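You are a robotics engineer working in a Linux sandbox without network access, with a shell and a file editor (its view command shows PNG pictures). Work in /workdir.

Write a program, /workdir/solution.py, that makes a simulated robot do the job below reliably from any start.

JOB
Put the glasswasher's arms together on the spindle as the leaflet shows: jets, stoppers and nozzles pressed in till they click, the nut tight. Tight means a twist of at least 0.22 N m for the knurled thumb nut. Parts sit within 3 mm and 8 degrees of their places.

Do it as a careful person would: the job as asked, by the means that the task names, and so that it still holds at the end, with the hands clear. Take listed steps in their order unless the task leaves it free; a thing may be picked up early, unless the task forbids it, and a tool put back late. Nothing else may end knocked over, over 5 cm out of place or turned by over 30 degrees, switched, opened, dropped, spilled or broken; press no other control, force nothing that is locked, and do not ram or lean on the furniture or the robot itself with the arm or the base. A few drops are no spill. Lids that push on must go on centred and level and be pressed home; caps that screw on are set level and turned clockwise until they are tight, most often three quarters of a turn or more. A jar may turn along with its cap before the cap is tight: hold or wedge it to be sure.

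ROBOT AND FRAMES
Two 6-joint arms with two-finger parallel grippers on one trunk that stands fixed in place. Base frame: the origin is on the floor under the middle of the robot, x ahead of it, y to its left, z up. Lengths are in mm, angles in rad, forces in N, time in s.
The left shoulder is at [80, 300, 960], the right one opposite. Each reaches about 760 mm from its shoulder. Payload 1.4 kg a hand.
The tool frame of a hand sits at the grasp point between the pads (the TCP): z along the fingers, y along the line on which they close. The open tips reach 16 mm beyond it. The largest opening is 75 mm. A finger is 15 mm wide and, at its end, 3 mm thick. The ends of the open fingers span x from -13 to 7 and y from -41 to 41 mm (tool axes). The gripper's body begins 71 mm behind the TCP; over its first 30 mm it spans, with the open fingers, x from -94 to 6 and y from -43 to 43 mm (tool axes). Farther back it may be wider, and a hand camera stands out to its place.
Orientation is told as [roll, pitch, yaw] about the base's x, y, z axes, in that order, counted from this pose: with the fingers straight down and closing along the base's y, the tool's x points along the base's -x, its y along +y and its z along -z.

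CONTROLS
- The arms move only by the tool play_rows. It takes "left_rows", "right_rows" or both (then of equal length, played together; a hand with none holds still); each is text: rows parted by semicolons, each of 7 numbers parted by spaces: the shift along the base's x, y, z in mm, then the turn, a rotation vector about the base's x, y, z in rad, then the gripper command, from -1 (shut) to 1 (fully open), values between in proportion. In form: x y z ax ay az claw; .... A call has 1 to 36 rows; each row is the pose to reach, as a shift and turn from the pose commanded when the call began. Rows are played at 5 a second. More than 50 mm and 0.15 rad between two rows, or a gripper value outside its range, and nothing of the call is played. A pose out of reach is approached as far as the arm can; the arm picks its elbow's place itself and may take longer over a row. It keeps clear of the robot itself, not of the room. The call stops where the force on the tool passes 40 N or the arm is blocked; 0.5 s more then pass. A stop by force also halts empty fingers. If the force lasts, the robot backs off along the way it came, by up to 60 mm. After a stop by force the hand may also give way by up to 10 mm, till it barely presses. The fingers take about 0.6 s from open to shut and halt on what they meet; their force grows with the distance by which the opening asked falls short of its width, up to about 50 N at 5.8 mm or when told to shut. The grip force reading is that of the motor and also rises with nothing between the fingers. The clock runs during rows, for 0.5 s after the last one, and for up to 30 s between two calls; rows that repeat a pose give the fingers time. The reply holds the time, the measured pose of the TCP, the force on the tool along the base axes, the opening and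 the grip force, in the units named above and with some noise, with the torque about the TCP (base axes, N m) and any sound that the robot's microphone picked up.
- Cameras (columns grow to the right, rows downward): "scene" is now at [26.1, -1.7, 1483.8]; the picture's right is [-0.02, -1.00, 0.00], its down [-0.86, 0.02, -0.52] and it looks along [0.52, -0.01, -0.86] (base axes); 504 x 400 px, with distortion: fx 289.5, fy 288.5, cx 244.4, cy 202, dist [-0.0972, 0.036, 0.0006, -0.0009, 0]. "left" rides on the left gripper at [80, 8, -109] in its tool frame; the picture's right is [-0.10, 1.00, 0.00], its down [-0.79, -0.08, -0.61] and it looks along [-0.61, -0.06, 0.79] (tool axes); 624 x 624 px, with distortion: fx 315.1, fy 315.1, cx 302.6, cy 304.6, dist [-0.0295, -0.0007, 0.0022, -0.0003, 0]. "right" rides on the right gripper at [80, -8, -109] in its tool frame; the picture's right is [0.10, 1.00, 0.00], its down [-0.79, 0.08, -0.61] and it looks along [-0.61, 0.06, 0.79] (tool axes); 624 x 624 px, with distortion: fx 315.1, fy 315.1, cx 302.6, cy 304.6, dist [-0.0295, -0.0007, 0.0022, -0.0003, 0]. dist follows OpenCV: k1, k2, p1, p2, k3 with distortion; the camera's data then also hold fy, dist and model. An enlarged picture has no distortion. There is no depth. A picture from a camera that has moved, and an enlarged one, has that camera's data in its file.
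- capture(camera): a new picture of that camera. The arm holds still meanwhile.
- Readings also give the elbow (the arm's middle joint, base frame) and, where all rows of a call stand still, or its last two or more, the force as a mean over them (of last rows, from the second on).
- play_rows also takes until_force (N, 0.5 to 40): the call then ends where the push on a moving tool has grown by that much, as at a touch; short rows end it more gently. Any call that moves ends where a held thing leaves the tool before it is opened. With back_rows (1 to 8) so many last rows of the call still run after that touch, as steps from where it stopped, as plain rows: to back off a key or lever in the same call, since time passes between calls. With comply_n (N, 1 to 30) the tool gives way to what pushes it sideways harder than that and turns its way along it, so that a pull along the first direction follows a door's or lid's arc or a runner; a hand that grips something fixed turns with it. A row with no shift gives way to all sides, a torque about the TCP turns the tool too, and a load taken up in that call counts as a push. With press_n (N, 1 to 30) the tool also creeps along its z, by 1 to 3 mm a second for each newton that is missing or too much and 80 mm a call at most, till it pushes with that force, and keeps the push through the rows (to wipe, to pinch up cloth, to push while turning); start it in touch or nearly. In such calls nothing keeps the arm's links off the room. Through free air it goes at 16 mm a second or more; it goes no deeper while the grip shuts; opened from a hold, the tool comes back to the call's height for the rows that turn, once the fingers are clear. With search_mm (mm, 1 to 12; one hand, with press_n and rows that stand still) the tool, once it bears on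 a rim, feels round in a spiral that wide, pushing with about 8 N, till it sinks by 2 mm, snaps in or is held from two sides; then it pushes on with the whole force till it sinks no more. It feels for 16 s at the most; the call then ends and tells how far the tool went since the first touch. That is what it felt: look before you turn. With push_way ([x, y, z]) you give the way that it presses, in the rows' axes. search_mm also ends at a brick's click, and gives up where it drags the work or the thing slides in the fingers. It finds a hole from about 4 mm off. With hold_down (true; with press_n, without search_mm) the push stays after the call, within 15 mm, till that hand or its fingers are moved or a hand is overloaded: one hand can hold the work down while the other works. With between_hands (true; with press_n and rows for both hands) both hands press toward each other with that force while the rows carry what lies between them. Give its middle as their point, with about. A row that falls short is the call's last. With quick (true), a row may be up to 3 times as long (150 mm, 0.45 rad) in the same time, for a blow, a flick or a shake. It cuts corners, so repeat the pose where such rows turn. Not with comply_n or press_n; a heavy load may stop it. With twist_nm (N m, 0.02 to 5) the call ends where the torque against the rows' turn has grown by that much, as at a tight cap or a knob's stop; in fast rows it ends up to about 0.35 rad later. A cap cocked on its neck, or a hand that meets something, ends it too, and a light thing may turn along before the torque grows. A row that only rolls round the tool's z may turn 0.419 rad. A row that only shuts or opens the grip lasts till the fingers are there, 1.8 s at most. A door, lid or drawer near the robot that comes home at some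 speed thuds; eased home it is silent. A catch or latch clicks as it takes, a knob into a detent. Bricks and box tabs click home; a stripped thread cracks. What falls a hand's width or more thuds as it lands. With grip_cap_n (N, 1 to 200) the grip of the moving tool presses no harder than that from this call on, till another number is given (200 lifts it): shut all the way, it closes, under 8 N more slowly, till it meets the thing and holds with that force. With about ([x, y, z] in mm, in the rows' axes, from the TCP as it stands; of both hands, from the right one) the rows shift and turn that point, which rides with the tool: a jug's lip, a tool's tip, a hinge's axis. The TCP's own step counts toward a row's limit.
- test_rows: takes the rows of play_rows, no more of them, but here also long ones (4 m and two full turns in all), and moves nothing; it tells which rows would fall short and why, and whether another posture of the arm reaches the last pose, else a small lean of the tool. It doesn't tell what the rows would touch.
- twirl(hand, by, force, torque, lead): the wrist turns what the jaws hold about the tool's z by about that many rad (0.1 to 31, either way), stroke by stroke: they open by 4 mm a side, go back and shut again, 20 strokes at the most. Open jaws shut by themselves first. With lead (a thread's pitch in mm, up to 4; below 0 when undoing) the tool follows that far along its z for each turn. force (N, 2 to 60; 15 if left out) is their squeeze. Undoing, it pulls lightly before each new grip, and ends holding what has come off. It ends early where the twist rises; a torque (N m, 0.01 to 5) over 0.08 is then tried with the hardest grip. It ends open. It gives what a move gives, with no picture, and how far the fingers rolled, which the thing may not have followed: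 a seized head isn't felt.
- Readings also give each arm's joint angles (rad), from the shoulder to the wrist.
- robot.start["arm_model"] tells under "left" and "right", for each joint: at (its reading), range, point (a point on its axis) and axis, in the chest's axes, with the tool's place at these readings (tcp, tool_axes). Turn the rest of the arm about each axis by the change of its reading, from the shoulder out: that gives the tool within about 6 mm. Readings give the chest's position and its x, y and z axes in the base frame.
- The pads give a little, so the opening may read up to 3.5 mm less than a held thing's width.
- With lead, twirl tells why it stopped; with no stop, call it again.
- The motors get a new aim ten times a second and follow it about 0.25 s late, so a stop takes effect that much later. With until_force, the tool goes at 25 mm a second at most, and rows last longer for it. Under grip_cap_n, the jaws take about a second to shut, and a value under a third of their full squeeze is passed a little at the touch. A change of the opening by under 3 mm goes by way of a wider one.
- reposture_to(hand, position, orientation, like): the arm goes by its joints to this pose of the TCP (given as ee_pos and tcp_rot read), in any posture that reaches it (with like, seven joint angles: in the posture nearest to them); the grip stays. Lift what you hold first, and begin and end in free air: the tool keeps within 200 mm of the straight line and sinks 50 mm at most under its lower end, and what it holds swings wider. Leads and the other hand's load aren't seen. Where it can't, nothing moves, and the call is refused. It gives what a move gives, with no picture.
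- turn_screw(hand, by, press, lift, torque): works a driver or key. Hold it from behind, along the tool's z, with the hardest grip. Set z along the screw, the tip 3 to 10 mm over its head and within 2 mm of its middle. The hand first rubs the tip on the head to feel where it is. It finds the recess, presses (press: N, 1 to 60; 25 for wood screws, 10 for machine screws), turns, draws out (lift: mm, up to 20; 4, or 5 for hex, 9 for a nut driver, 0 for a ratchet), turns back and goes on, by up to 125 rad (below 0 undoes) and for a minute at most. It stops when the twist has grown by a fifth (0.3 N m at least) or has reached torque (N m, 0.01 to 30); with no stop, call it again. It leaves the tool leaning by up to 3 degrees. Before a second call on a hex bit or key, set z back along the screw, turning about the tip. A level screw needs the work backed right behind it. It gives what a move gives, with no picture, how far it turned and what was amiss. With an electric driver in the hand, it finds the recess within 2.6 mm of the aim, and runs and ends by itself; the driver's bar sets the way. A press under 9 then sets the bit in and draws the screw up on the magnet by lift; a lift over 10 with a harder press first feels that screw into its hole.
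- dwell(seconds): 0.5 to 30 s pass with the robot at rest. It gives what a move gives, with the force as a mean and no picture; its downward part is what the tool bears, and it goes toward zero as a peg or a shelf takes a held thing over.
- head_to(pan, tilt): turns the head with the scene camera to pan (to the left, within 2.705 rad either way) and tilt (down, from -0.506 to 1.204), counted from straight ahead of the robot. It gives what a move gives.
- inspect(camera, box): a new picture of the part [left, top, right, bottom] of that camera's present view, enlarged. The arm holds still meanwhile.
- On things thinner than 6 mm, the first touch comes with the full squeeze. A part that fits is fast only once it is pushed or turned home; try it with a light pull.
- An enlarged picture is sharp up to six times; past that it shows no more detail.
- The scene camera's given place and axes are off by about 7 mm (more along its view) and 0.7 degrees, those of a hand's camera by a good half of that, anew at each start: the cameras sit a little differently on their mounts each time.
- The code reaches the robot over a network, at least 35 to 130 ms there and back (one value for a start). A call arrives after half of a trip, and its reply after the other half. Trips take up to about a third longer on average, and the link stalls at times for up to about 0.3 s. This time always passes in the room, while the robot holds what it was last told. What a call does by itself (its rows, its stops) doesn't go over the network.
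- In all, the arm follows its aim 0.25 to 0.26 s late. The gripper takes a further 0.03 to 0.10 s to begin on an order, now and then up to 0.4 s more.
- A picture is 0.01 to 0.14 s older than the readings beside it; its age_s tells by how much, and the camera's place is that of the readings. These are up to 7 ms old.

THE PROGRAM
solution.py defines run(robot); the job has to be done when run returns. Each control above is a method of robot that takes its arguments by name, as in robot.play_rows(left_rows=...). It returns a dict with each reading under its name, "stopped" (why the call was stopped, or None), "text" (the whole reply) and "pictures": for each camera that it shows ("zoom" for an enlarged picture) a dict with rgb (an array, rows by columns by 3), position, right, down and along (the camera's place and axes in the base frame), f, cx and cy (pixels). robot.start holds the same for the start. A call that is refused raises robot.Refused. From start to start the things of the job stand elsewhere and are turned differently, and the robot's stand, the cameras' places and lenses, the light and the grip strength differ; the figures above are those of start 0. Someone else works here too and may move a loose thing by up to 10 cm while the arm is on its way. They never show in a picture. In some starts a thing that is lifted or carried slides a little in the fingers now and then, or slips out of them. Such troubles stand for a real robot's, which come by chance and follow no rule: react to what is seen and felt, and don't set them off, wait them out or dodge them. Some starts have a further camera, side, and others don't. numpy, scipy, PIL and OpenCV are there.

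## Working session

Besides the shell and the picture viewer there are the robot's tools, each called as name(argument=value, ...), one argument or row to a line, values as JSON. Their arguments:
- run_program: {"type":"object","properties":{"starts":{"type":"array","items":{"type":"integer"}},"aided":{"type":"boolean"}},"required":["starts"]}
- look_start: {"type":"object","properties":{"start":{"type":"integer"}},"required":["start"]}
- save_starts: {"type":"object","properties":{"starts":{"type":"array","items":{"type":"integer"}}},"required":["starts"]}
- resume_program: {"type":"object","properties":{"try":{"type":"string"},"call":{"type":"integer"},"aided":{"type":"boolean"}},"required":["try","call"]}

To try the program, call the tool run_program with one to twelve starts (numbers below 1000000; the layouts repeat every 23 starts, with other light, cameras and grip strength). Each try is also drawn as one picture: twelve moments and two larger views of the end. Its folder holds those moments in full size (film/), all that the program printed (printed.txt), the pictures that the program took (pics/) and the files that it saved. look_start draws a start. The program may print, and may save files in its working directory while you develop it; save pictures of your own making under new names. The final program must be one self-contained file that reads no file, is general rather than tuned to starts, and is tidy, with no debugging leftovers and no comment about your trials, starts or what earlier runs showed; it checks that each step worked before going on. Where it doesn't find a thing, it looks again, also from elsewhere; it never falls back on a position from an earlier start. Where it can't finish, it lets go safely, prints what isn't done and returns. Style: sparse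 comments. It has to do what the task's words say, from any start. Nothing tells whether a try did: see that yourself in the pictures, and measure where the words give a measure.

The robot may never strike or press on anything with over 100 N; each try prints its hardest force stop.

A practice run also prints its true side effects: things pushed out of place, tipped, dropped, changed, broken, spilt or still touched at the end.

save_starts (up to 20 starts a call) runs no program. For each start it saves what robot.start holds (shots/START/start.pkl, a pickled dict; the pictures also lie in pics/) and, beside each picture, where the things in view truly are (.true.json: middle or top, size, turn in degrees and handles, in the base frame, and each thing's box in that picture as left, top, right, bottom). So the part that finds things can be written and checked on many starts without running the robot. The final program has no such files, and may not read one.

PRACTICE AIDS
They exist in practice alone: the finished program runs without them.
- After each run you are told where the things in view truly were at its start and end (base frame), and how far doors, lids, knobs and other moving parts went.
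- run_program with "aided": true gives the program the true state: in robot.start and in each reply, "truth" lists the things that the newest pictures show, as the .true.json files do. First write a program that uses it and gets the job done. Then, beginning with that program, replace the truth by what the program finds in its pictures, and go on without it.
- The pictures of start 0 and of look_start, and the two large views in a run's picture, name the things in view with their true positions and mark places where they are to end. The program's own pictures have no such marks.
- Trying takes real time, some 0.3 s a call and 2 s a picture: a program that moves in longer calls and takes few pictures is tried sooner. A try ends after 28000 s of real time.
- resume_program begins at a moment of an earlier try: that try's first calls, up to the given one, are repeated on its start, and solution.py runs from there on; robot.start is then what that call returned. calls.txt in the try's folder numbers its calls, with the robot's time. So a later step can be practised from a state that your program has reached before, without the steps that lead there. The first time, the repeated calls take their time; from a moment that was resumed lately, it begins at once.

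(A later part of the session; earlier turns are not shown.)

```bash
cd /workdir; cat src/h_scene.py src/j_hand.py src/l_watch.py
```

```text
class Thing:
    def __init__(self, kind, pose):
        self.kind, self.pose = kind, pose
        self.fitted = False

    @property
    def middle(self):
        return apply(self.pose, self.kind.centre)

    @property
    def upright(self):
        return tilt_of(self.pose) < 25 * DEG

    def distance(self, points, within=30.):
        """Each point's distance from the thing, exact only up to within."""
        local = apply(inverse(self.pose), points)
        result = np.full(len(points), within)
        near = np.flatnonzero((np.abs(local - self.kind.centre) < self.kind.half + within).all(1))
        if len(near):
            local = local[near]
            low, high = local.min(0) - within, local.max(0) + within
            for solid in self.kind.solids:
                if (solid.low < high).all() and (solid.high > low).all():
                    result[near] = np.minimum(result[near], solid.distance(local))
        return result


class Scene:
    """What is known of the things on the table."""

    def __init__(self, things=None):
        self.things = [Thing(PLATFORM, np.eye(4))] if things is None else things

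    def of(self, *kinds):
        return [thing for thing in self.things if thing.kind in kinds]

    def loose(self, *kinds):
        return [thing for thing in self.of(*kinds or PARTS) if not thing.fitted]

    def without(self, *things):
        return Scene([thing for thing in self.things if thing not in things])

    def plus(self, *things):
        return Scene(self.things + list(things))

    def ground(self, points):
        """Height of the table, the stand's plates or the rack under each point."""
        height = np.full(points.shape[:-1], TABLE)
        for thing in self.of(STAND, RACK):
            local = apply(inverse(thing.pose), points)[..., :2]
            for solid in thing.kind.solids[:2]:
                height[(np.abs(local) < solid.high[:2]).all(-1)] = TABLE + solid.high[2]
        return height

    def clearance(self, points, berth=0., within=15., table=True):
        """The least distance of these points from the table and the things, less their berth."""
        gaps = np.minimum(points[:, 2] - TABLE, within) if table else np.full(len(points), within)
        low, high = points.min(0), points.max(0)
        for thing in self.things:
            centre = apply(thing.pose, thing.kind.centre)
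            reach = np.abs(thing.pose[:3, :3]) @ thing.kind.half + within
            if (centre - reach < high).all() and (centre + reach > low).all():
                gaps = np.minimum(gaps, thing.distance(points, within))
        return (gaps - berth).min()

    def views(self, pictures, point, radius, most=6):
        """The nearest pictures that show this place, each with what may stand in the way."""
        views = []
        for picture in sorted(pictures, key=lambda p: norm(p.eye - point)):
            depth = picture.local(point)[2]
            if depth < 40 or not picture.shows(picture.project(point), 8 - max(radius - 25, 0) * picture.f / depth):
                continue
            hiding = [(gripper(picture.opening)[:-2], picture.tool)]
            ray = np.linspace(picture.eye, point, 60)
            hiding += [(thing.kind.solids, thing.pose) for thing in self.things
                       if thing.distance(ray, radius + 6).min() < radius + 5]
            around = point + vec((0, 0, 4), (.6, 0, 0), (-.6, 0, 0), (0, .6, 0), (0, -.6, 0)) * [radius, radius, 1]
            if in_sight(picture, around, hiding).sum() >= 3:
                views.append((picture, hiding))
            if len(views) == most:
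                break
        return views


class Hand(Arm):
    """An arm that knows what it holds and keeps clear of the things in the scene."""

    def __init__(self, robot, side):
        super().__init__(robot, side)
        self.held = self.hold = self.lens = None  # hold: the held thing's pose in the tool frame
        self.pinch, self.width = np.zeros(3), 60.
        self.home = frame(tool_axes(0, 0), [260, SIDES[side] * 480, 1000])

    @property
    def foot(self):
        return apply(self.pose, self.spot)

    def send(self, aims, claw=None, **options):
        stopped = super().send(aims, claw, **options)
        if self.held and (self.opening < self.width - 5 or "left the tool" in str(stopped)):
            raise Missing(self.release())
        return stopped

    def take(self, thing, hold, pinch, width):
        self.held, self.hold, self.pinch, self.width = thing, hold, pinch, width
        self.spot = hold[:3, 3]

    def release(self):
        thing, self.held, self.weight = self.held, None, 0.
        thing.pose = self.pose @ self.hold
        return thing

    def clearance(self, scene, tool, opening, q=None, within=15., table=True):
        points, ways, berth = gripper_skin()
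        room = scene.clearance(apply(tool, points + opening * ways), berth, within + 4, table)
        if q is None:
            return room
        joints = self.chain.walk(q)[2]
        wrist = [joints[3], (joints[2] + 3 * joints[3]) / 4, joints[4] + 20 * unit(joints[4] - joints[5])]
        return min(room, scene.clearance(np.array(wrist), 50., within + 50))

    def room_at(self, scene, q, within=25.):
        tool = self.chain.true_tool(q)
        room = self.clearance(scene, tool, self.opening, q, within)
        if self.held:
            room = min(room, scene.clearance(apply(tool @ self.hold, self.held.kind.skin), 0., within))
        return room

    def lifted(self, q, height):
        """Angles for the tool raised to a height, drawn toward the shoulder if need be."""
        pose = self.chain.true_tool(q)
        if pose[2, 3] > height - 5:
            return q
        inward = unit((self.chain.shoulder - pose[:3, 3]) * [1, 1, 0])
        for back in (0, 15, 35, 60, 90):
            raised = self.chain.reach(moved(pose, (height - pose[2, 3]) * UP + back * inward), .01)
            if raised is not None:
                return raised
        return None

    def is_clear(self, scene, path):
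        """Whether a path keeps its distance, which may taper toward both ends."""
        lever = 100 + (self.held.kind.radius if self.held else 0)
        samples = [path[0]]
        for a, b in zip(path, path[1:]):
            step = gap(self.chain.forward(b), self.chain.forward(a))
            length = max(norm(step[:3]) + lever * norm(step[3:]), 250 * np.abs(b - a)[:3].max())
            samples += list(np.linspace(a, b, int(length / 12) + 2)[1:])
        tools = np.array([self.chain.forward(q)[:3, 3] for q in samples])
        first, last = (self.room_at(scene, q) - 1.5 for q in (path[0], path[-1]))
        wanted = np.minimum(16, np.minimum(first + .06 * norm(tools - tools[0]), last + .06 * norm(tools - tools[-1])))
        order = np.argsort(np.arange(len(samples)) % 4, kind="stable")
        return all(self.room_at(scene, samples[k]) >= wanted[k] for k in order)

    def routes(self, goal):
        yield [goal]
        start, end = (self.chain.true_tool(q)[:3, 3] for q in (self.q, goal))
        for height in (820, 860, 905, 950, 1000):
            up, over = self.lifted(self.q, height), self.lifted(goal, height)
            if up is None or over is None or height < min(start[2], end[2]) + 5:
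                continue
            yield [up, over, goal]
            for share in (1., .5, 0.):
                tucked = (up + over) / 2 if share == .5 else (up if share else over).copy()
                tucked[0], tucked[5] = (up[0] + over[0]) / 2, up[5] + (1 - share) * (over[5] - up[5])
                pose = self.chain.true_tool(tucked)
                pose[:3, 3] += 90 * unit((self.chain.shoulder - pose[:3, 3]) * [1, 1, 0])
                if (tucked := self.chain.reach(pose)) is not None:
                    yield [up, tucked, over, goal]

    def travel(self, scene, pose):
        """Goes to a pose by the lowest way that is clear."""
        self.resync()
        goal = self.chain.reach(pose, -.01)
        if goal is None:
            raise Trouble("out of reach")
        scene = scene.without(self.held)
        for route in self.routes(goal):
            if self.is_clear(scene, [self.q, *route]):
                if self.follow(route, 40., pause=True):
                    raise Trouble("stopped on the way")
                return
        raise Trouble("no clear way")

    def rise(self, height):
        """Goes straight up, or else up and back."""
        inward = unit((self.chain.shoulder - self.pose[:3, 3]) * [1, 1, 0])
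        for back in (0, .3, .8) if height > 1 else ():
            try:
                return self.glide(moved(self.pose, height * (UP + back * inward)), 12., free=not self.held)
            except Missing:
                raise
            except Trouble:
                continue

    def settle_at(self, goal, point=(0, 0, 0), within=.6, tries=4):
        """Nudges till a point of the tool is where it would be at the goal; tells the miss that is left."""
        for _ in range(tries):
            if norm(apply(goal, point) - apply(self.pose, point)) < within:
                break
            self.nudge(goal, point)
        return apply(self.pose, point) - apply(goal, point)

    def look(self, window=None):
        picture = super().look(window)
        if self.lens is not None:
            picture.white = self.lens.white
        return picture

    def camera_at(self, tool):
        """What the camera would be with the tool at this pose."""
        camera = copy(self.lens)
        camera.pose, camera.tool = tool @ inverse(self.lens.tool) @ self.lens.pose, tool
        return camera

    def zoom(self, point, radius):
        camera = self.camera_at(self.pose)
        half = np.clip(radius * camera.f / max(camera.local(point)[2], 1), 52, 300)
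        centre = np.clip(camera.project(point), half, camera.size - 1 - half)
        return self.look([int(value) for value in (*(centre - half), *(centre + half))])


# The left hand's viewpoints (x, y, z, heading and lean in degrees); the right hand's mirror them.
VIEWPOINTS = [(300, 330, 990, 0, -5), (290, 510, 980, 25, 0), (390, 580, 960, 50, 10), (450, 560, 960, -30, 20),
              (500, 480, 950, 10, 22), (520, 330, 960, -5, 20), (470, 400, 920, -75, 30), (380, 300, 930, -100, -10),
              (450, 230, 940, 65, 5), (510, 170, 960, -25, 25), (480, 80, 950, -70, 30), (400, 60, 950, 15, 20),
              (310, 110, 970, -20, -5)]


class Watch:
    """Both hands, and what their cameras tell of the table."""

    def __init__(self, robot):
        self.hands = [Hand(robot, side) for side in SIDES]
        self.active, self.scene = self.hands[0], Scene()
        self.spots = None  # points of the table among the things

    @property
    def stand(self):
        return self.scene.of(STAND)[0]

    def lacking(self):
        return [kind for kind in FIXTURES + PARTS if len(self.scene.of(kind)) < kind.count]

    def park(self, hand):
        if norm(gap(hand.pose, hand.home)[:3]) > 40:
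            hand.travel(self.scene, hand.home)

    def take_turn(self, hand):
        for other in self.hands:
            if other is not hand:
                self.park(other)
        self.active = hand

    def viewpoints(self, shift=(0, 0, 0), swing=0):
        return [(hand, frame(tool_axes(SIDES[hand.side] * (heading + swing) * DEG, lean * DEG),
                             (vec(x, y, z) + shift) * [1, SIDES[hand.side], 1]))
                for hand in self.hands for x, y, z, heading, lean in VIEWPOINTS]

    def viewpoints_near(self, place, count=7):
        def remoteness(viewpoint):
            camera = viewpoint[0].camera_at(viewpoint[1])
            pixel = camera.project(place)
            seen = camera.local(place)[2] > 50 and camera.shows(pixel, 50)
            return norm(camera.eye - place) + 1e3 * (not seen or sample(covered(camera), pixel[None, None])[0, 0])

        viewpoints = self.viewpoints()
        return [viewpoints[k] for k in sorted(np.argsort([remoteness(viewpoint) for viewpoint in viewpoints])[:count])]

    def photograph(self, viewpoints):
        pictures = []
        for hand, pose in viewpoints:
            try:
                self.take_turn(hand)
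                hand.travel(self.scene, pose)
            except Trouble:
                continue
            if hand.opening < 70:
                hand.set_opening(75)
            pictures.append(hand.look())
        return pictures

    def calibrate(self, pictures):
        calibration = Calibration({hand.side: hand.chain for hand in self.hands}, pictures)
        calibration.align_pairs()
        calibration.adjust()
        for hand in self.hands:
            own = [picture for picture in pictures if picture.side == hand.side]
            share = fit_fingers(hand.chain, own)
            note("fingers", hand.side, len(own), share, gap(hand.chain.grip, np.eye(4)))  #dev
            white = np.median([gripper_grey(picture) for picture in own], 0)
            for picture in own:
                picture.white, picture.tool = white, picture.tool @ hand.chain.grip
            hand.lens = own[0]

    def survey(self):
        pictures = self.photograph(self.viewpoints())
        self.calibrate(pictures)
        find_things(self.scene, Overhead(pictures), FIXTURES + PARTS, 3.)
        if len(self.scene.things) < 8:
            raise Trouble("the things are not to be seen")
        change = levelling(self.scene)
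        note("levelling", apply(change, [500, 0, 740]) - [500, 0, 740], turn_of(change[:3, :3]) / DEG)  #dev
        for hand in self.hands:
            hand.chain.rebase(change)
        for picture in pictures:
            picture.pose, picture.tool = change @ picture.pose, change @ picture.tool
        for thing in self.scene.things[1:]:
            thing.pose = change @ thing.pose
            if thing.kind in (STAND, RACK, WASH, RINSE):
                thing.pose = level(np.r_[thing.pose[:2, 3], TABLE], yaw_of(thing.pose))
        for thing in self.scene.things[1:]:
            thing.pose, share = identify(thing.kind, thing.pose, self.scene.without(thing), pictures)
            note("found", thing, share)  #dev
            if thing.kind.round and share < .55:
                self.scene.things.remove(thing)
        find_things(self.scene, Overhead(pictures), FIXTURES + PARTS)
        keep("survey", pictures)  #dev
        note("second find", *[f"{fmt(t)} {t.share:.2f}" for t in self.scene.things[-3:]], len(self.scene.things))  #dev
        if self.lacking():
            self.search(lambda: not self.lacking(), first=1)
        if not self.scene.of(STAND):
            raise Trouble("the stand is not to be seen")
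        outline = np.vstack([apply(thing.pose, thing.kind.solids[0].points) for thing in self.scene.things[1:]])
        planes = ConvexHull(outline[:, :2]).equations
        grid = np.array(list(product(range(300, 640, 15), range(-540, 541, 15), [TABLE])))
        self.spots = grid[(grid[:, :2] @ planes[:, :2].T + planes[:, 2] < 0).all(1)]

    def review(self, pictures):
        """Brings what is known of the loose parts up to date."""
        for thing in self.scene.loose():
            others = self.scene.without(thing)
            if len(others.views(pictures, thing.middle, thing.kind.radius * .7)) >= 3:
                pose, share = identify(thing.kind, thing.pose, others, pictures)
                if share < .25:
                    note("gone", thing, share)  #dev
                    self.scene.things.remove(thing)
                elif norm(apply(pose, thing.kind.centre) - thing.middle) > 2.5 or pose[:3, 2] @ thing.pose[:3, 2] < .95:
                    note("moved", thing, "to", Thing(thing.kind, pose), share)  #dev
                    thing.pose = pose
        known = len(self.scene.things)  #dev
        find_things(self.scene, Overhead(pictures), FIXTURES + PARTS, 1.5)
        note("review", *[f"{fmt(t)} {t.share:.2f}" for t in self.scene.things[known:]], "lacking", [k.name for k in self.lacking()])  #dev
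        keep("review", (self, pictures))  #dev

    def search(self, found, place=None, first=0):
        """Looks round a place, then over the whole table from changing viewpoints, till found() says so."""
        rounds = [self.viewpoints(), self.viewpoints((-15, -45, -10), 25), self.viewpoints((-40, 40, 25), -25)][first:]
        for viewpoints in ([] if place is None else [self.viewpoints_near(place)]) + rounds:
            self.review(self.photograph(viewpoints))
            if found():
                return
```

```bash
cd /workdir; cat src/k_plans.py
```

```text
PAD = np.array([(6, 16), (-7, 16), (-18, 1), (-28, -10.5), (6, -10.5)])
HEADINGS = np.arange(-180, 180, 15) * DEG


def pad_point(lean, depth):
    """The point of the tool that lies amid the pads, at a depth above their lowest corner."""
    ahead, up = vec(-np.cos(lean), np.sin(lean)), vec(-np.sin(lean), -np.cos(lean))
    heights = PAD @ up - (PAD @ up).min() - depth
    cuts = [a + (b - a) * p / (p - q)
            for a, b, p, q in zip(PAD, np.roll(PAD, -1, 0), heights, np.roll(heights, -1)) if p * q < 0]
    middle, corner = np.mean(cuts, 0), PAD[heights.argmin()]
    off = (middle - corner) @ ahead
    if abs(lean) > 20 * DEG:
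        middle = middle - ahead * (off - np.clip(off, -4, 4))
    return vec(middle[0], 0, middle[1])


def sites(kind, pose):
    """Where a thing can be gripped: point, depth of the fingertips below it, width, headings, cost."""
    low, high = kind.waist
    if not kind.round and not abs(pose[2, 2]) > .7:
        hub = kind.solids[1]
        yield apply(pose, hub.centre) + (hub.high[1] - 9) * UP, 6, hub.high[2], yaw_of(pose) + vec(0, np.pi), 0.
    elif not kind.round:
        along = yaw_of(pose) + vec(0, np.pi)
        width, hub = 2 * kind.solids[0].high[1], kind.solids[1].high[1]
        height, depth = (11, 7.5) if pose[2, 2] > 0 else (kind.solids[0].low[2] + 6.5, 4)
        for x in (hub + 13, 66, 100)[:3 if kind is WASH else 2]:
            for side in (-1, 1):
                yield apply(pose, [side * x, 0, height]), depth, width, along, kind.weight * x / 65
        for askew in np.unique(np.outer((-1, 1), (0, 7, 12, 17, 24, 33, 42))) * DEG:
            yield apply(pose, [0, 0, height + 1]), depth + 1, 2 * hub, along + askew, .8 + askew ** 2
            if kind is WASH and .2 < abs(askew) < .5 and pose[2, 2] > 0:
                yield apply(pose, [0, 0, 16]), 5.5, 2 * hub, along + askew, 1.2 + askew ** 2
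    elif abs(pose[2, 2]) < .7:
        along, depth = np.arctan2(pose[1, 2], pose[0, 2]) + vec(0, np.pi), min(kind.radius - 1.8, 6)
        for shift in (0, 2, 3.5):
            yield apply(pose, [0, 0, (low + high) / 2 + shift]), depth, 2 * kind.radius, along, shift / 5
        yield apply(pose, kind.centre), depth, kind.height, along + np.pi / 2, 1.
    else:
        ends = sorted(apply(pose, [(0, 0, low), (0, 0, high)]), key=lambda point: point[2])
        depth = min(high - low - 5, 8)
        yield ends[1] + (3.3 + (high - low) // 20 * 4) * unit(ends[0] - ends[1]), depth, 2 * kind.radius, HEADINGS, 0.


def towing_sites(kind, pose):
    for ring in kind.solids[2:]:
        yield apply(pose, ring.centre + 1.2 * UP), 2.8, 2 * ring.high[1], HEADINGS, abs(ring.centre[0]) / 100


def squeezed(kind, hold, site):
    """How a thing that lies thus between the pads sits once they have shut on a point of it."""
    hold = hold.copy()
    point, axis = apply(hold, site), hold[:3, 2]
    hold[:3, :3] = tip_onto(axis, unit(axis * ([0, 1, 0] if abs(axis[1]) > .7 else [1, 0, 1]))) @ hold[:3, :3]
    return moved(hold, point * [1, 0, 1] - apply(hold, site))


class Grasp:
    def __init__(self, hand, thing, pose, tool, pinch, width, cost):
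        self.hand, self.thing, self.pose = hand, thing, pose
        self.tool, self.pinch, self.width, self.cost = tool, pinch, width, cost
        self.site = apply(inverse(pose) @ tool, pinch)
        self.hold = squeezed(thing.kind, inverse(tool) @ pose, self.site)
        self.opening = self.lift = None


class Goal:
    """Where a thing is to go. It comes down from rise above there and may be let go up to drop above there."""

    play = 3.5  # how far each finger opens to let go
    retreat = 0.  # how far the fingers then draw back before they rise

    def __init__(self, kind, poses, rise=30., drop=0.):
        self.kind, self.poses, self.rise, self.drop = kind, poses, rise, drop

    def tools(self, hold):
        """The tool's poses that would put the held thing there, each with a cost of its own."""
        tools = [pose @ inverse(hold) for pose in self.poses]
        if self.kind.round:
            centre, tool = self.poses[0][:3, 3], tools[0]
            headings = HEADINGS - np.arctan2(-tool[0, 1], tool[1, 1]) if abs(tool[2, 1]) < .5 else []
            tools = [level(centre, heading) @ level(-centre) @ tool for heading in headings]
        return [(0., tool) for tool in tools]


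class Stopover(Goal):
    """A free place on the table. A round part may be set down there a little aslant."""

    play = 7.

    def tools(self, hold):
        if not self.kind.round:
            return super().tools(hold)
        rest, tools = self.poses[0], []
        upright = rest[2, 2] > .7
        for lean in np.arange(-40, 53, 3) * DEG:
            axis = tool_axes(0, lean) @ hold[:3, 2]
            slant = (np.arccos(np.clip(axis[2], -1, 1)) - tilt_of(rest)) / DEG / (8 if upright else 25)
            if abs(slant) < 1:
                for heading in HEADINGS if upright else [np.angle(complex(*rest[:2, 2]) / complex(*axis[:2]))]:
                    tool = frame(tool_axes(heading, lean))
                    shift = apply(rest, self.kind.centre) - apply(tool @ hold, self.kind.centre)
                    shift[2] = TABLE - (self.kind.skin @ (tool @ hold)[2, :3]).min() - (tool @ hold)[2, 3]
                    tools.append((3 * slant ** 2, moved(tool, shift)))
        return tools


class Rollover(Goal):
    """A free place where an arm is set down on edge, so that it tips on by a quarter turn."""

    play, retreat = 2.5, 30.


def posture_cost(hand, tool):
    """How awkward a pose is for the arm; None if it is plainly out of reach."""
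    q = hand.chain.angles(tool)
    if q is None or hand.chain.room(q) < -.15:
        return None
    lean = np.arccos(np.clip(-tool[2, 2], -1, 1))
    return (lean / .6) ** 2 * .5 + 5 * max(lean - .8, 0) + .3 * q[5] ** 2 + 5 * max(.3 - hand.chain.room(q), 0)


def hidden(hand, scene, tool, point):
    """Whether something stands between a hand's camera and a point."""
    eye = hand.camera_at(tool).eye
    return scene.clearance(np.linspace(eye, point + 22 * unit(eye - point), 30), within=5.) < 2


class Planner:
    """Chooses the hand, the grip and the way of putting down."""

    LEANS = vec(0, 12, 22, 30, 38, 45, 49, 52, -12, -22) * DEG
    BACKWARD = vec(-33, -28) * DEG

    def __init__(self, hands, scene, shunned=()):
        self.hands, self.scene, self.shunned = hands, scene, shunned
        self.known_grasps, self.known_costs, self.known_puts = {}, {}, {}

    def grasps(self, thing, where=sites):
        """The grasps of a thing that seem within reach, the easiest first."""
        if (thing, where) not in self.known_grasps:
            kind, found = thing.kind, []
            poses = [thing.pose] + [flipped(kind, thing.pose)] * (kind is SLEEVE and not thing.upright)
            for pose in poses:
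                for point, depth, width, headings, cost in where(kind, pose):
                    for lean in self.LEANS if thing.upright else np.r_[self.LEANS, self.BACKWARD]:
                        pinch = pad_point(lean, depth)
                        for hand, heading in product(self.hands, headings):
                            axes = tool_axes(heading, lean)
                            tool = frame(axes, point - axes @ pinch)
                            if (awkward := posture_cost(hand, tool)) is not None:
                                failed = sum(norm(off[:3]) < 12 and norm(off[3:]) < .4
                                             for off in (gap(tool, other) for other in self.shunned))
                                found.append(Grasp(hand, thing, pose, tool, pinch, width, cost + awkward + 2 * failed))
            self.known_grasps[thing, where] = sorted(found, key=lambda grasp: grasp.cost)
        return self.known_grasps[thing, where]

    def tightness(self, grasp):
        """The cost of a grasp's tight spots, or None if it cannot be had."""
        if grasp not in self.known_costs:
            self.known_costs[grasp] = self.check_grasp(grasp)
        return self.known_costs[grasp]

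    def check_grasp(self, grasp):
        """Also fills in how far the fingers open and from where they come."""
        hand, tool, kind = grasp.hand, grasp.tool, grasp.thing.kind
        others = self.scene.without(grasp.thing)
        q = hand.chain.reach(tool)
        if q is None:
            return None
        for play in (7, 4.5, 3):
            grasp.opening = grasp.width + 2 * play
            room = hand.clearance(others, tool, grasp.opening, q)
            if room > (1.4 if play > 3 else .7):
                break
        else:
            return None
        if not kind.round:
            points, ways, _ = gripper_skin()
            shut = apply(inverse(grasp.hold), points + grasp.width * ways)
            beside = [solid for solid in kind.solids[:2] if 2 * solid.high[1] != grasp.width]
            if (hand.clearance(Scene([grasp.thing]), tool, grasp.opening) < .5
                    or any(solid.distance(shut).min() < .3 for solid in beside)):
                return None
        for way in (UP, unit(UP - tool[:3, 2]), -tool[:3, 2], unit(UP * .3 - tool[:3, 2] * [1, 1, 0])):
            grasp.lift = 4 * UP + 36 * way
            poses = [moved(tool, grasp.lift * share) for share in (1, .3, .6)]
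            if hand.chain.reach(poses[0]) is None:
                continue
            rooms = [hand.clearance(others, pose, grasp.opening) for pose in poses]
            dragged = min(others.clearance(apply(pose @ grasp.hold, kind.skin)) for pose in poses)
            if min(rooms) > min(room, 2) - .3 and dragged > -1:
                blind = hidden(hand, others, poses[0], apply(tool, [0, 0, 10]))
                return (7 - play) / 4 + max(1.8 - room, 0) + max(8 - rooms[0], 0) / 4 + 1.5 * blind + .3 * (way is not UP)
        return None

    def check_put(self, hand, thing, hold, width, tool, goal):
        """The cost of putting down with this pose of the tool, and the height of letting go; or None."""
        key = (hand.side, goal, *(tool[:3] * [50, 50, 50, 2]).round().ravel())
        if key not in self.known_puts:
            self.known_puts[key] = None
            others = self.scene.without(thing)
            lowest, tightest = None, 15.
            for height in np.linspace(goal.rise, 0, int(goal.rise / 9) + 1):
                pose = moved(tool, height * UP)
                q = hand.chain.reach(pose)
                room = -1 if q is None else hand.clearance(others, pose, width + 2 * goal.play, q)
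                if room < (.4 if height == 0 else 1.5):
                    break
                lowest, tightest = height, min(tightest, room + 5 * (height == 0))
            if lowest is not None and lowest <= goal.drop:
                above = moved(tool, max(goal.rise - 15, 0) * UP)
                blind = hidden(hand, others, above, (above @ hold)[:3, 3])
                falling = lowest / 25 + 2 * (lowest > 0 and not thing.kind.round)
                self.known_puts[key] = falling + max(6 - tightest, 0) / 3 + 2 * blind, lowest
        return self.known_puts[key]

    def put(self, hand, thing, hold, width, goal, bound=np.inf):
        """The best (cost, pose of the tool at the goal, height of letting go), or None."""
        options = [(cost + awkward, tool) for cost, tool in goal.tools(hold)
                   if (awkward := posture_cost(hand, tool)) is not None]
        best = None
        for cost, tool in sorted(options, key=lambda option: option[0]):
            if cost >= bound:
                break
            checked = self.check_put(hand, thing, hold, width, tool, goal)
            if checked and cost + checked[0] < bound:
                bound = cost + checked[0]
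                best = bound, tool, checked[1]
        return best

    def move(self, things, goal, bound=np.inf):
        """The best (cost, grasp) that takes one of the things to the goal, or anywhere if there is none; or None."""
        best, puts = None, {}
        for grasp in sorted((grasp for thing in things for grasp in self.grasps(thing)), key=lambda grasp: grasp.cost):
            if grasp.cost >= bound:
                break
            if self.known_costs.get(grasp, 0) is None:
                continue
            shape = grasp.hold[:3] * [50, 50, 50, 2]
            key = (grasp.hand.side, *shape[:, 2 * grasp.thing.kind.round:].round().ravel())
            if key not in puts:
                puts[key] = self.put(grasp.hand, grasp.thing, grasp.hold, grasp.width, goal, bound - grasp.cost) if goal else [0.]
            if puts[key] is None or grasp.cost + puts[key][0] >= bound or self.tightness(grasp) is None:
                continue
            if (cost := grasp.cost + self.tightness(grasp) + puts[key][0]) < bound:
                bound, best = cost, (cost, grasp)
        return best

    def onward(self, thing, pose, goal):
        """What move would tell if the thing lay at another pose."""
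        there = Thing(thing.kind, pose)
        return Planner(self.hands, self.scene.without(thing).plus(there)).move([there], goal)

    def stopovers(self, thing, spots, way="upright"):
        """Places to set a thing down, spread over the roomiest of these spots."""
        kind, others = thing.kind, self.scene.without(thing)
        rooms = np.min([other.distance(spots + height * UP, 110.) for other in others.things for height in (6, 45)], 0)
        radial = np.min([norm((spots - hand.chain.shoulder)[:, :2]) for hand in self.hands], 0)
        merits = rooms - np.maximum(radial - 400, 0) / 4 - np.abs(spots[:, 1]) / 12
        merits[(rooms < min(kind.radius + 18, 40)) | (spots[:, 0] < (0 if kind.round else 350))] = -np.inf
        while merits.max() > -np.inf:
            spot = spots[merits.argmax()]
            merits[norm(spots - spot) < 55] = -np.inf
            if not kind.round:
                rolls = {"upright": [0], "lying": [110, -110] if thing.pose[2, 2] < -.7 else [28, -28]}[way]
                for yaw in vec(0, 25, -25, 50, -50, 75, -75, 90) * DEG:
                    if others.clearance(apply(level(spot, yaw), kind.skin), table=False) > 10:
                        poses = [resting(kind, spot, yaw + end, roll=roll * DEG) for end in (0, np.pi) for roll in rolls]
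                        yield (Stopover if way == "upright" else Rollover)(kind, poses)
            elif way == "upright":
                yield Stopover(kind, [level(spot)])
            else:
                for yaw in vec(0, 180, 40, -40, 140, -140, 90, -90) * DEG:
                    yield Stopover(kind, [resting(kind, spot, yaw, np.pi / 2)])

    def relay(self, thing, goal, spots, future):
        """The best (cost, grasp, stopover) that brings a thing nearer to its goal; or None.

        The stopover stays clear of what the future scene holds. A part may be laid down there for the sake
        of a steeper grasp, or so that it can be stood up next time. An overturned arm is rolled on.
        """
        if self.move([thing], None) is None:
            return None
        kind, later = thing.kind, Planner(self.hands, future)
        if kind.round:
            ways = [("upright", True, 14), ("lying", True, 32)] + [("lying", False, 32)] * (not thing.upright)
        else:
            ways = [("upright", True, 40)] if thing.pose[2, 2] > .7 else [("lying", False, 60)]
        for way, direct, count in ways:
            found = []
            for stopover in islice((later if kind.round else self).stopovers(thing, spots, way), count):
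                if first := self.move([thing], stopover):
                    rest = stopover.poses[0]
                    spot = np.r_[apply(rest, kind.centre)[:2], TABLE]
                    if direct:
                        second = (self if goal else later).onward(thing, rest, goal)
                    else:
                        second = self.onward(thing, rest, Stopover(kind, [level(spot)])) if kind.round else [0.]
                    if second:
                        found.append((first[0] + second[0], first[1], stopover))
                if len(found) == 4:
                    break
            if found:
                return min(found, key=lambda option: option[0])
        return None

    def tow(self, thing, goal):
        """A grasp on a socket, and the change of place that draws a far arm to where it can be lifted; or None."""
        others = self.scene.without(thing)
        grasps = (grasp for grasp in self.grasps(thing, towing_sites) if self.tightness(grasp) is not None)
        for grasp in islice(grasps, 6):
            site = apply(grasp.tool, grasp.pinch)
            inward = unit((grasp.hand.chain.shoulder - site) * [1, 1, 0])
            ways = sorted(product((40, 70, 110), (0, .7, -.7), (0, .3, -.3, .6, -.6)), key=lambda w: w[0] + 150 * abs(w[2]))
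            for length, aside, yaw in ways:
                shift = length * turn(aside * UP) @ inward
                changes = [level(site + share * shift, share * yaw) @ level(-site) for share in np.linspace(1, .1, 10)]
                if all(grasp.hand.chain.reach(change @ grasp.tool) is not None
                       and others.clearance(apply(change @ thing.pose, thing.kind.skin), table=False) > 8
                       and grasp.hand.clearance(others, change @ grasp.tool, grasp.opening) > 4 for change in changes):
                    if self.onward(thing, changes[0] @ thing.pose, goal):
                        return grasp, changes[::-1]
        return None

    def blockers(self, things, goal):
        """Loose parts that stand in the way of moving one of the things, the nearest first."""
        loose = [other for other in self.scene.loose() if other not in things]
        bare = Planner(self.hands, self.scene.without(*loose))
        plan = bare.move(things, goal) or bare.move(things, None)
        if plan is None:
            return []
        grasp = plan[1]
        tools = [grasp.tool, moved(grasp.tool, grasp.lift / 2)]
        if goal and (put := bare.put(grasp.hand, grasp.thing, grasp.hold, grasp.width, goal)):
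            tools.append(moved(put[1], put[2] * UP))
        rooms = [min(grasp.hand.clearance(Scene([other]), tool, grasp.opening, table=False) for tool in tools)
                 for other in loose]
        return [loose[k] for k in np.argsort(rooms) if rooms[k] < 3]
```

```bash
cd /workdir; cat src/m_handling.py
```

```text
class Handling(Watch):
    """Picks things up and puts them down."""

    def __init__(self, robot):
        super().__init__(robot)
        self.shunned = []  # poses of the tool at grasps that have come to nothing
        self.origin = None  # where the held thing was taken from

    def planner(self):
        return Planner(self.hands, self.scene, self.shunned)

    def close_up(self, hand, kind, point):
        return hand.zoom(point, kind.radius + 14 if kind.round else 70)

    def sight(self, picture, thing, point):
        """A close-up of a point of a thing, with all that may hide it there."""
        held = [(hand.held.kind.solids, hand.pose @ hand.hold) for hand in self.hands if hand.held not in (None, thing)]
        picture = copy(picture)
        picture.blocked = covered(picture, held, int(picture.f / 220))
        ray, radius = np.linspace(picture.eye, point, 60), 35 if thing.kind.round else 100
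        near = [other for other in self.scene.without(thing, self.active.held).things
                if other.distance(ray, radius + 1).min() < radius]
        return picture, [(gripper(picture.opening)[:-2], picture.tool)] + [(o.kind.solids, o.pose) for o in near]

    def measure(self, hand, thing, point):
        """Looks closely at a thing; tells whether it is still about where it was, or None if it is hidden."""
        kind = thing.kind
        view = self.sight(self.close_up(hand, kind, point), thing, point)
        if len(outline(view[0], kind.solids, thing.pose, view[1])[0]) < 35:
            note("measure", thing, "hidden")  #dev
            show("hidden", view[0], (kind.solids, thing.pose))  #dev
            return None
        pose, share = close_fit(view, kind.solids, thing.pose, slack(kind, thing.pose, 1.2), kind.centre)
        if kind.stem and share < .7 and not thing.fitted:
            start = flipped(kind, thing.pose)
            other = close_fit(view, kind.solids, start, slack(kind, start, 1.2), kind.centre)
            note("  flipped", share, other[1])  #dev
            if other[1] > max(share + .1, .55):
                pose, share = other
        there = share > .55 or share > .3 and (filling([view], kind, pose) > .4 if kind.round else share > .4)
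        note("measure", thing, share, gap(pose, thing.pose)[:3], gap(pose, thing.pose)[3:] / DEG, there)  #dev
        show("measure", view[0], (kind.solids, pose), text=f"{share:.2f}")  #dev
        if there:
            thing.pose = pose
        return bool(there)

    def measure_hold(self, hand, picture=None):
        """Finds how the held thing sits in the fingers; tells whether it has slid or swivelled."""
        thing, kind = hand.held, hand.held.kind
        picture = picture or self.close_up(hand, kind, apply(hand.pose, hand.pinch))
        tool, pinch = picture.tool, apply(inverse(hand.hold), hand.pinch)
        expected, view = tool @ hand.hold, self.sight(picture, thing, apply(tool, hand.pinch))
        across = unit(np.cross(tool[:3, 1], UP))
        axes = np.kron(np.eye(2), np.c_[across, tool[:3, 1], np.cross(across, tool[:3, 1])])
        pose, share = close_fit(view, kind.solids, expected, axes * vec(.8, .4, 1.6, .02, .08, .02), pinch, 2.)
        if share < .55:
            wider = close_fit(view, kind.solids, expected, axes * vec(2, .4, 3.5, .03, .2, .03), pinch, 2.)
            note("  wider", share, wider[1])  #dev
            if wider[1] > share + .08:
                pose, share = wider
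        change = gap(pose @ frame(position=pinch), expected @ frame(position=pinch))
        note("hold", kind.name, share, change[:3], change[3:] / DEG)  #dev
        show("hold", picture, (kind.solids, pose), text=f"{share:.2f}")  #dev
        if share < .3:
            return False
        hand.take(thing, inverse(tool) @ pose, hand.pinch, hand.width)
        return norm(change[:3]) > 3 or norm(change[3:]) > 4 * DEG

    def look_at(self, thing, skip=0):
        """Takes a hand to where its camera has a clear view of a thing; further such places differ in heading."""
        others, options, headings = self.scene.without(thing), [], []
        for hand, heading, lean, back in product(self.hands, HEADINGS, vec(0, 20, 35) * DEG, (0, 50)):
            tool = frame(tool_axes(heading, lean), thing.middle + turn(heading * UP) @ [-back, 0, 60])
            if (awkward := posture_cost(hand, tool)) is not None:
                options.append((awkward + (hand is not self.active) + back / 200, hand, heading, tool))
        for _, hand, heading, tool in sorted(options, key=lambda option: option[0]):
            q = hand.chain.reach(tool)
            if (q is None or any(abs(wrap(heading - other)) < .6 for other in headings)
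                    or hand.clearance(self.scene, tool, 75, q) < 8 or hidden(hand, others, tool, thing.middle)):
                continue
            headings.append(heading)
            if len(headings) > skip:
                self.take_turn(hand)
                if hand.opening < 70 and hand.chain.reach(moved(tool, 40 * UP)) is not None:
                    hand.travel(self.scene, moved(tool, 40 * UP))
                hand.set_opening(75)
                hand.travel(self.scene, tool)
                return hand
        return None

    def shows_there(self, thing, within):
        """Whether a look from here, or else from two other sides, shows a thing that near its pose."""
        pose = thing.pose
        for skip in (None, 0, 1):
            hand = self.active if skip is None else self.look_at(thing, skip)
            if hand and self.measure(hand, thing, thing.middle) and norm(gap(thing.pose, pose)[:3]) < within:
                return True
            thing.pose = pose
        return False

    def grip(self, grasp):
        hand, thing = grasp.hand, grasp.thing
        note("grip", hand.side, thing, grasp.tool, "open", grasp.opening, "lift", grasp.lift)  #dev
        self.take_turn(hand)
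        hand.set_opening(grasp.opening)
        hand.travel(self.scene, moved(grasp.tool, grasp.lift))
        thing.pose, hand.width, site = grasp.pose, grasp.width, apply(grasp.tool, grasp.pinch)
        if self.measure(hand, thing, site) is False:
            raise Missing(thing)
        change = thing.pose @ inverse(grasp.pose)
        shift, swivel = apply(change, site) - site, turn_of(change[:3, :3])
        if norm(shift) > 5 or norm(swivel) > 15 * DEG:
            raise Trouble("it lies otherwise")
        self.shunned.append(grasp.tool)
        tool = level(site + shift, swivel[2]) @ level(-site) @ grasp.tool
        for share in (.55, .2, 0):
            hand.nudge(moved(tool, share * grasp.lift), grasp.pinch, 8.)
            note("  stage", share, apply(hand.pose, grasp.pinch) - apply(moved(tool, share * grasp.lift), grasp.pinch))  #dev
        miss = hand.settle_at(tool, grasp.pinch, 1.3)
        note("  at grasp", miss, gap(hand.pose, tool)[3:] / DEG)  #dev
        if self.measure(hand, thing, site) is False or norm(miss) > 3.5:
            raise Missing(thing)
        hand.set_opening(0)
        note("  closed", hand.opening, hand.reply[hand.side + "_finger_force"], "width", grasp.width)  #dev
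        if not grasp.width - 4.5 < hand.opening < grasp.width + 2:
            raise Missing(thing)
        hand.take(thing, squeezed(thing.kind, inverse(hand.pose) @ thing.pose, grasp.site), grasp.pinch, grasp.width)
        self.origin = Goal(thing.kind, [thing.pose], drop=10.)

    def pick(self, grasp):
        self.grip(grasp)
        hand = grasp.hand
        hand.weight, start = grasp.thing.kind.weight, hand.pose
        hand.follow(hand.line(moved(start, 4 * UP)) + hand.line(moved(start, grasp.lift), moved(start, 4 * UP)), 12.)
        self.measure_hold(hand)
        return hand

    def carry(self, hand, goal):
        """Brings the held thing over its goal; tells the pose it is to have there and how high it is let go."""
        for _ in range(3):
            plan = self.planner().put(hand, hand.held, hand.hold, hand.width, goal)
            if plan is None:
                break
            _, tool, drop = plan
            pose = tool @ hand.hold
            note("carry", tool, "drop", drop)  #dev
            hand.travel(self.scene, moved(tool, goal.rise * UP))
            if not self.measure_hold(hand):
                return pose, drop
        raise Trouble("no way to put it down")

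    def lower(self, hand, pose, height, step=4., **options):
        """Takes the held thing to a height over a pose; tells how far above that it stays."""
        tool = moved(pose @ inverse(hand.hold), height * UP)
        if hand.follow(hand.line(tool)[:-1] + [hand.near_angles(tool, hand.spot)], step, **options):
            raise Trouble("stopped on the way")
        note("  lower", height, hand.foot - pose[:3, 3], gap(hand.pose @ hand.hold, pose)[3:] / DEG, "F", hand.force)  #dev
        return hand.foot[2] - pose[2, 3] - height

    def let_go(self, hand, play, rise, rests=True, retreat=0.):
        if rests and hand.weight:
            hand.weight = 0.
            hand.relax()
        hand.release()
        hand.set_opening(hand.width + 2 * play)
        if retreat:
            hand.glide(moved(hand.pose, -retreat * hand.pose[:3, 2]), 6.)
        hand.rise(rise)

    def set_down(self, hand, goal):
        thing = hand.held
        pose, drop = self.carry(hand, goal)
        self.lower(hand, pose, drop + 8, 8.)
        for depth in (1.5, 5):
            if self.lower(hand, pose, drop - depth, free=False) > depth - 1 and not drop:
                break
        self.let_go(hand, goal.play, goal.rise - drop, not drop, goal.retreat)
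        thing.pose = goal.poses[0] if thing.kind.round else pose
        if goal.retreat or self.measure(hand, thing, apply(pose @ inverse(hand.hold), hand.pinch)) is False:
            raise Missing(thing)

    def put_away(self, hand):
        """Sets the held thing down on a free spot, or else back where it was."""
        planner, thing = self.planner(), hand.held
        goals = [*islice(planner.stopovers(thing, self.spots), 20), self.origin,
                 *islice(planner.stopovers(thing, self.spots, "lying"), 30 * thing.kind.round)]
        for goal in goals:
            if planner.put(hand, thing, hand.hold, hand.width, goal):
                return self.set_down(hand, goal)
        self.drop_gently(hand)

    def drop_gently(self, hand):
        """Lets go just over a free spot, however the thing is held."""
        thing, others = hand.held, self.scene.without(hand.held)
        axes = [level((0, 0, 0), yaw) @ frame(hand.pose[:3, :3]) for yaw in sorted(HEADINGS, key=abs)]
        for goal, tool in product(islice(self.planner().stopovers(thing, self.spots), 12), axes):
            points = apply(tool @ hand.hold, thing.kind.skin)
            tool = moved(tool, goal.poses[0][:3, 3] - np.r_[points.mean(0)[:2], points[:, 2].min() - 3])
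            tool = moved(tool, max(3 - hand.clearance(Scene([]), tool, hand.width + 14), 0) * UP)
            if (q := hand.chain.reach(tool)) is not None and hand.room_at(others, q) > 1.5:
                hand.travel(self.scene, tool)
                self.let_go(hand, 7, 30, False)
                raise Missing(thing)
        raise Trouble("nowhere to put it down")

    def tow(self, grasp, changes):
        hand, thing = grasp.hand, grasp.thing
        self.grip(grasp)
        start, before = hand.pose, thing.pose
        hand.follow([hand.line(change @ start, change @ start)[-1] for change in changes], 12., free=False)
        after = hand.pose @ hand.hold
        self.let_go(hand, 7, 40)
        thing.pose = level(np.r_[after[:2, 3], before[2, 3]], yaw_of(after))
        if not self.shows_there(thing, 5):
            raise Missing(thing)
```

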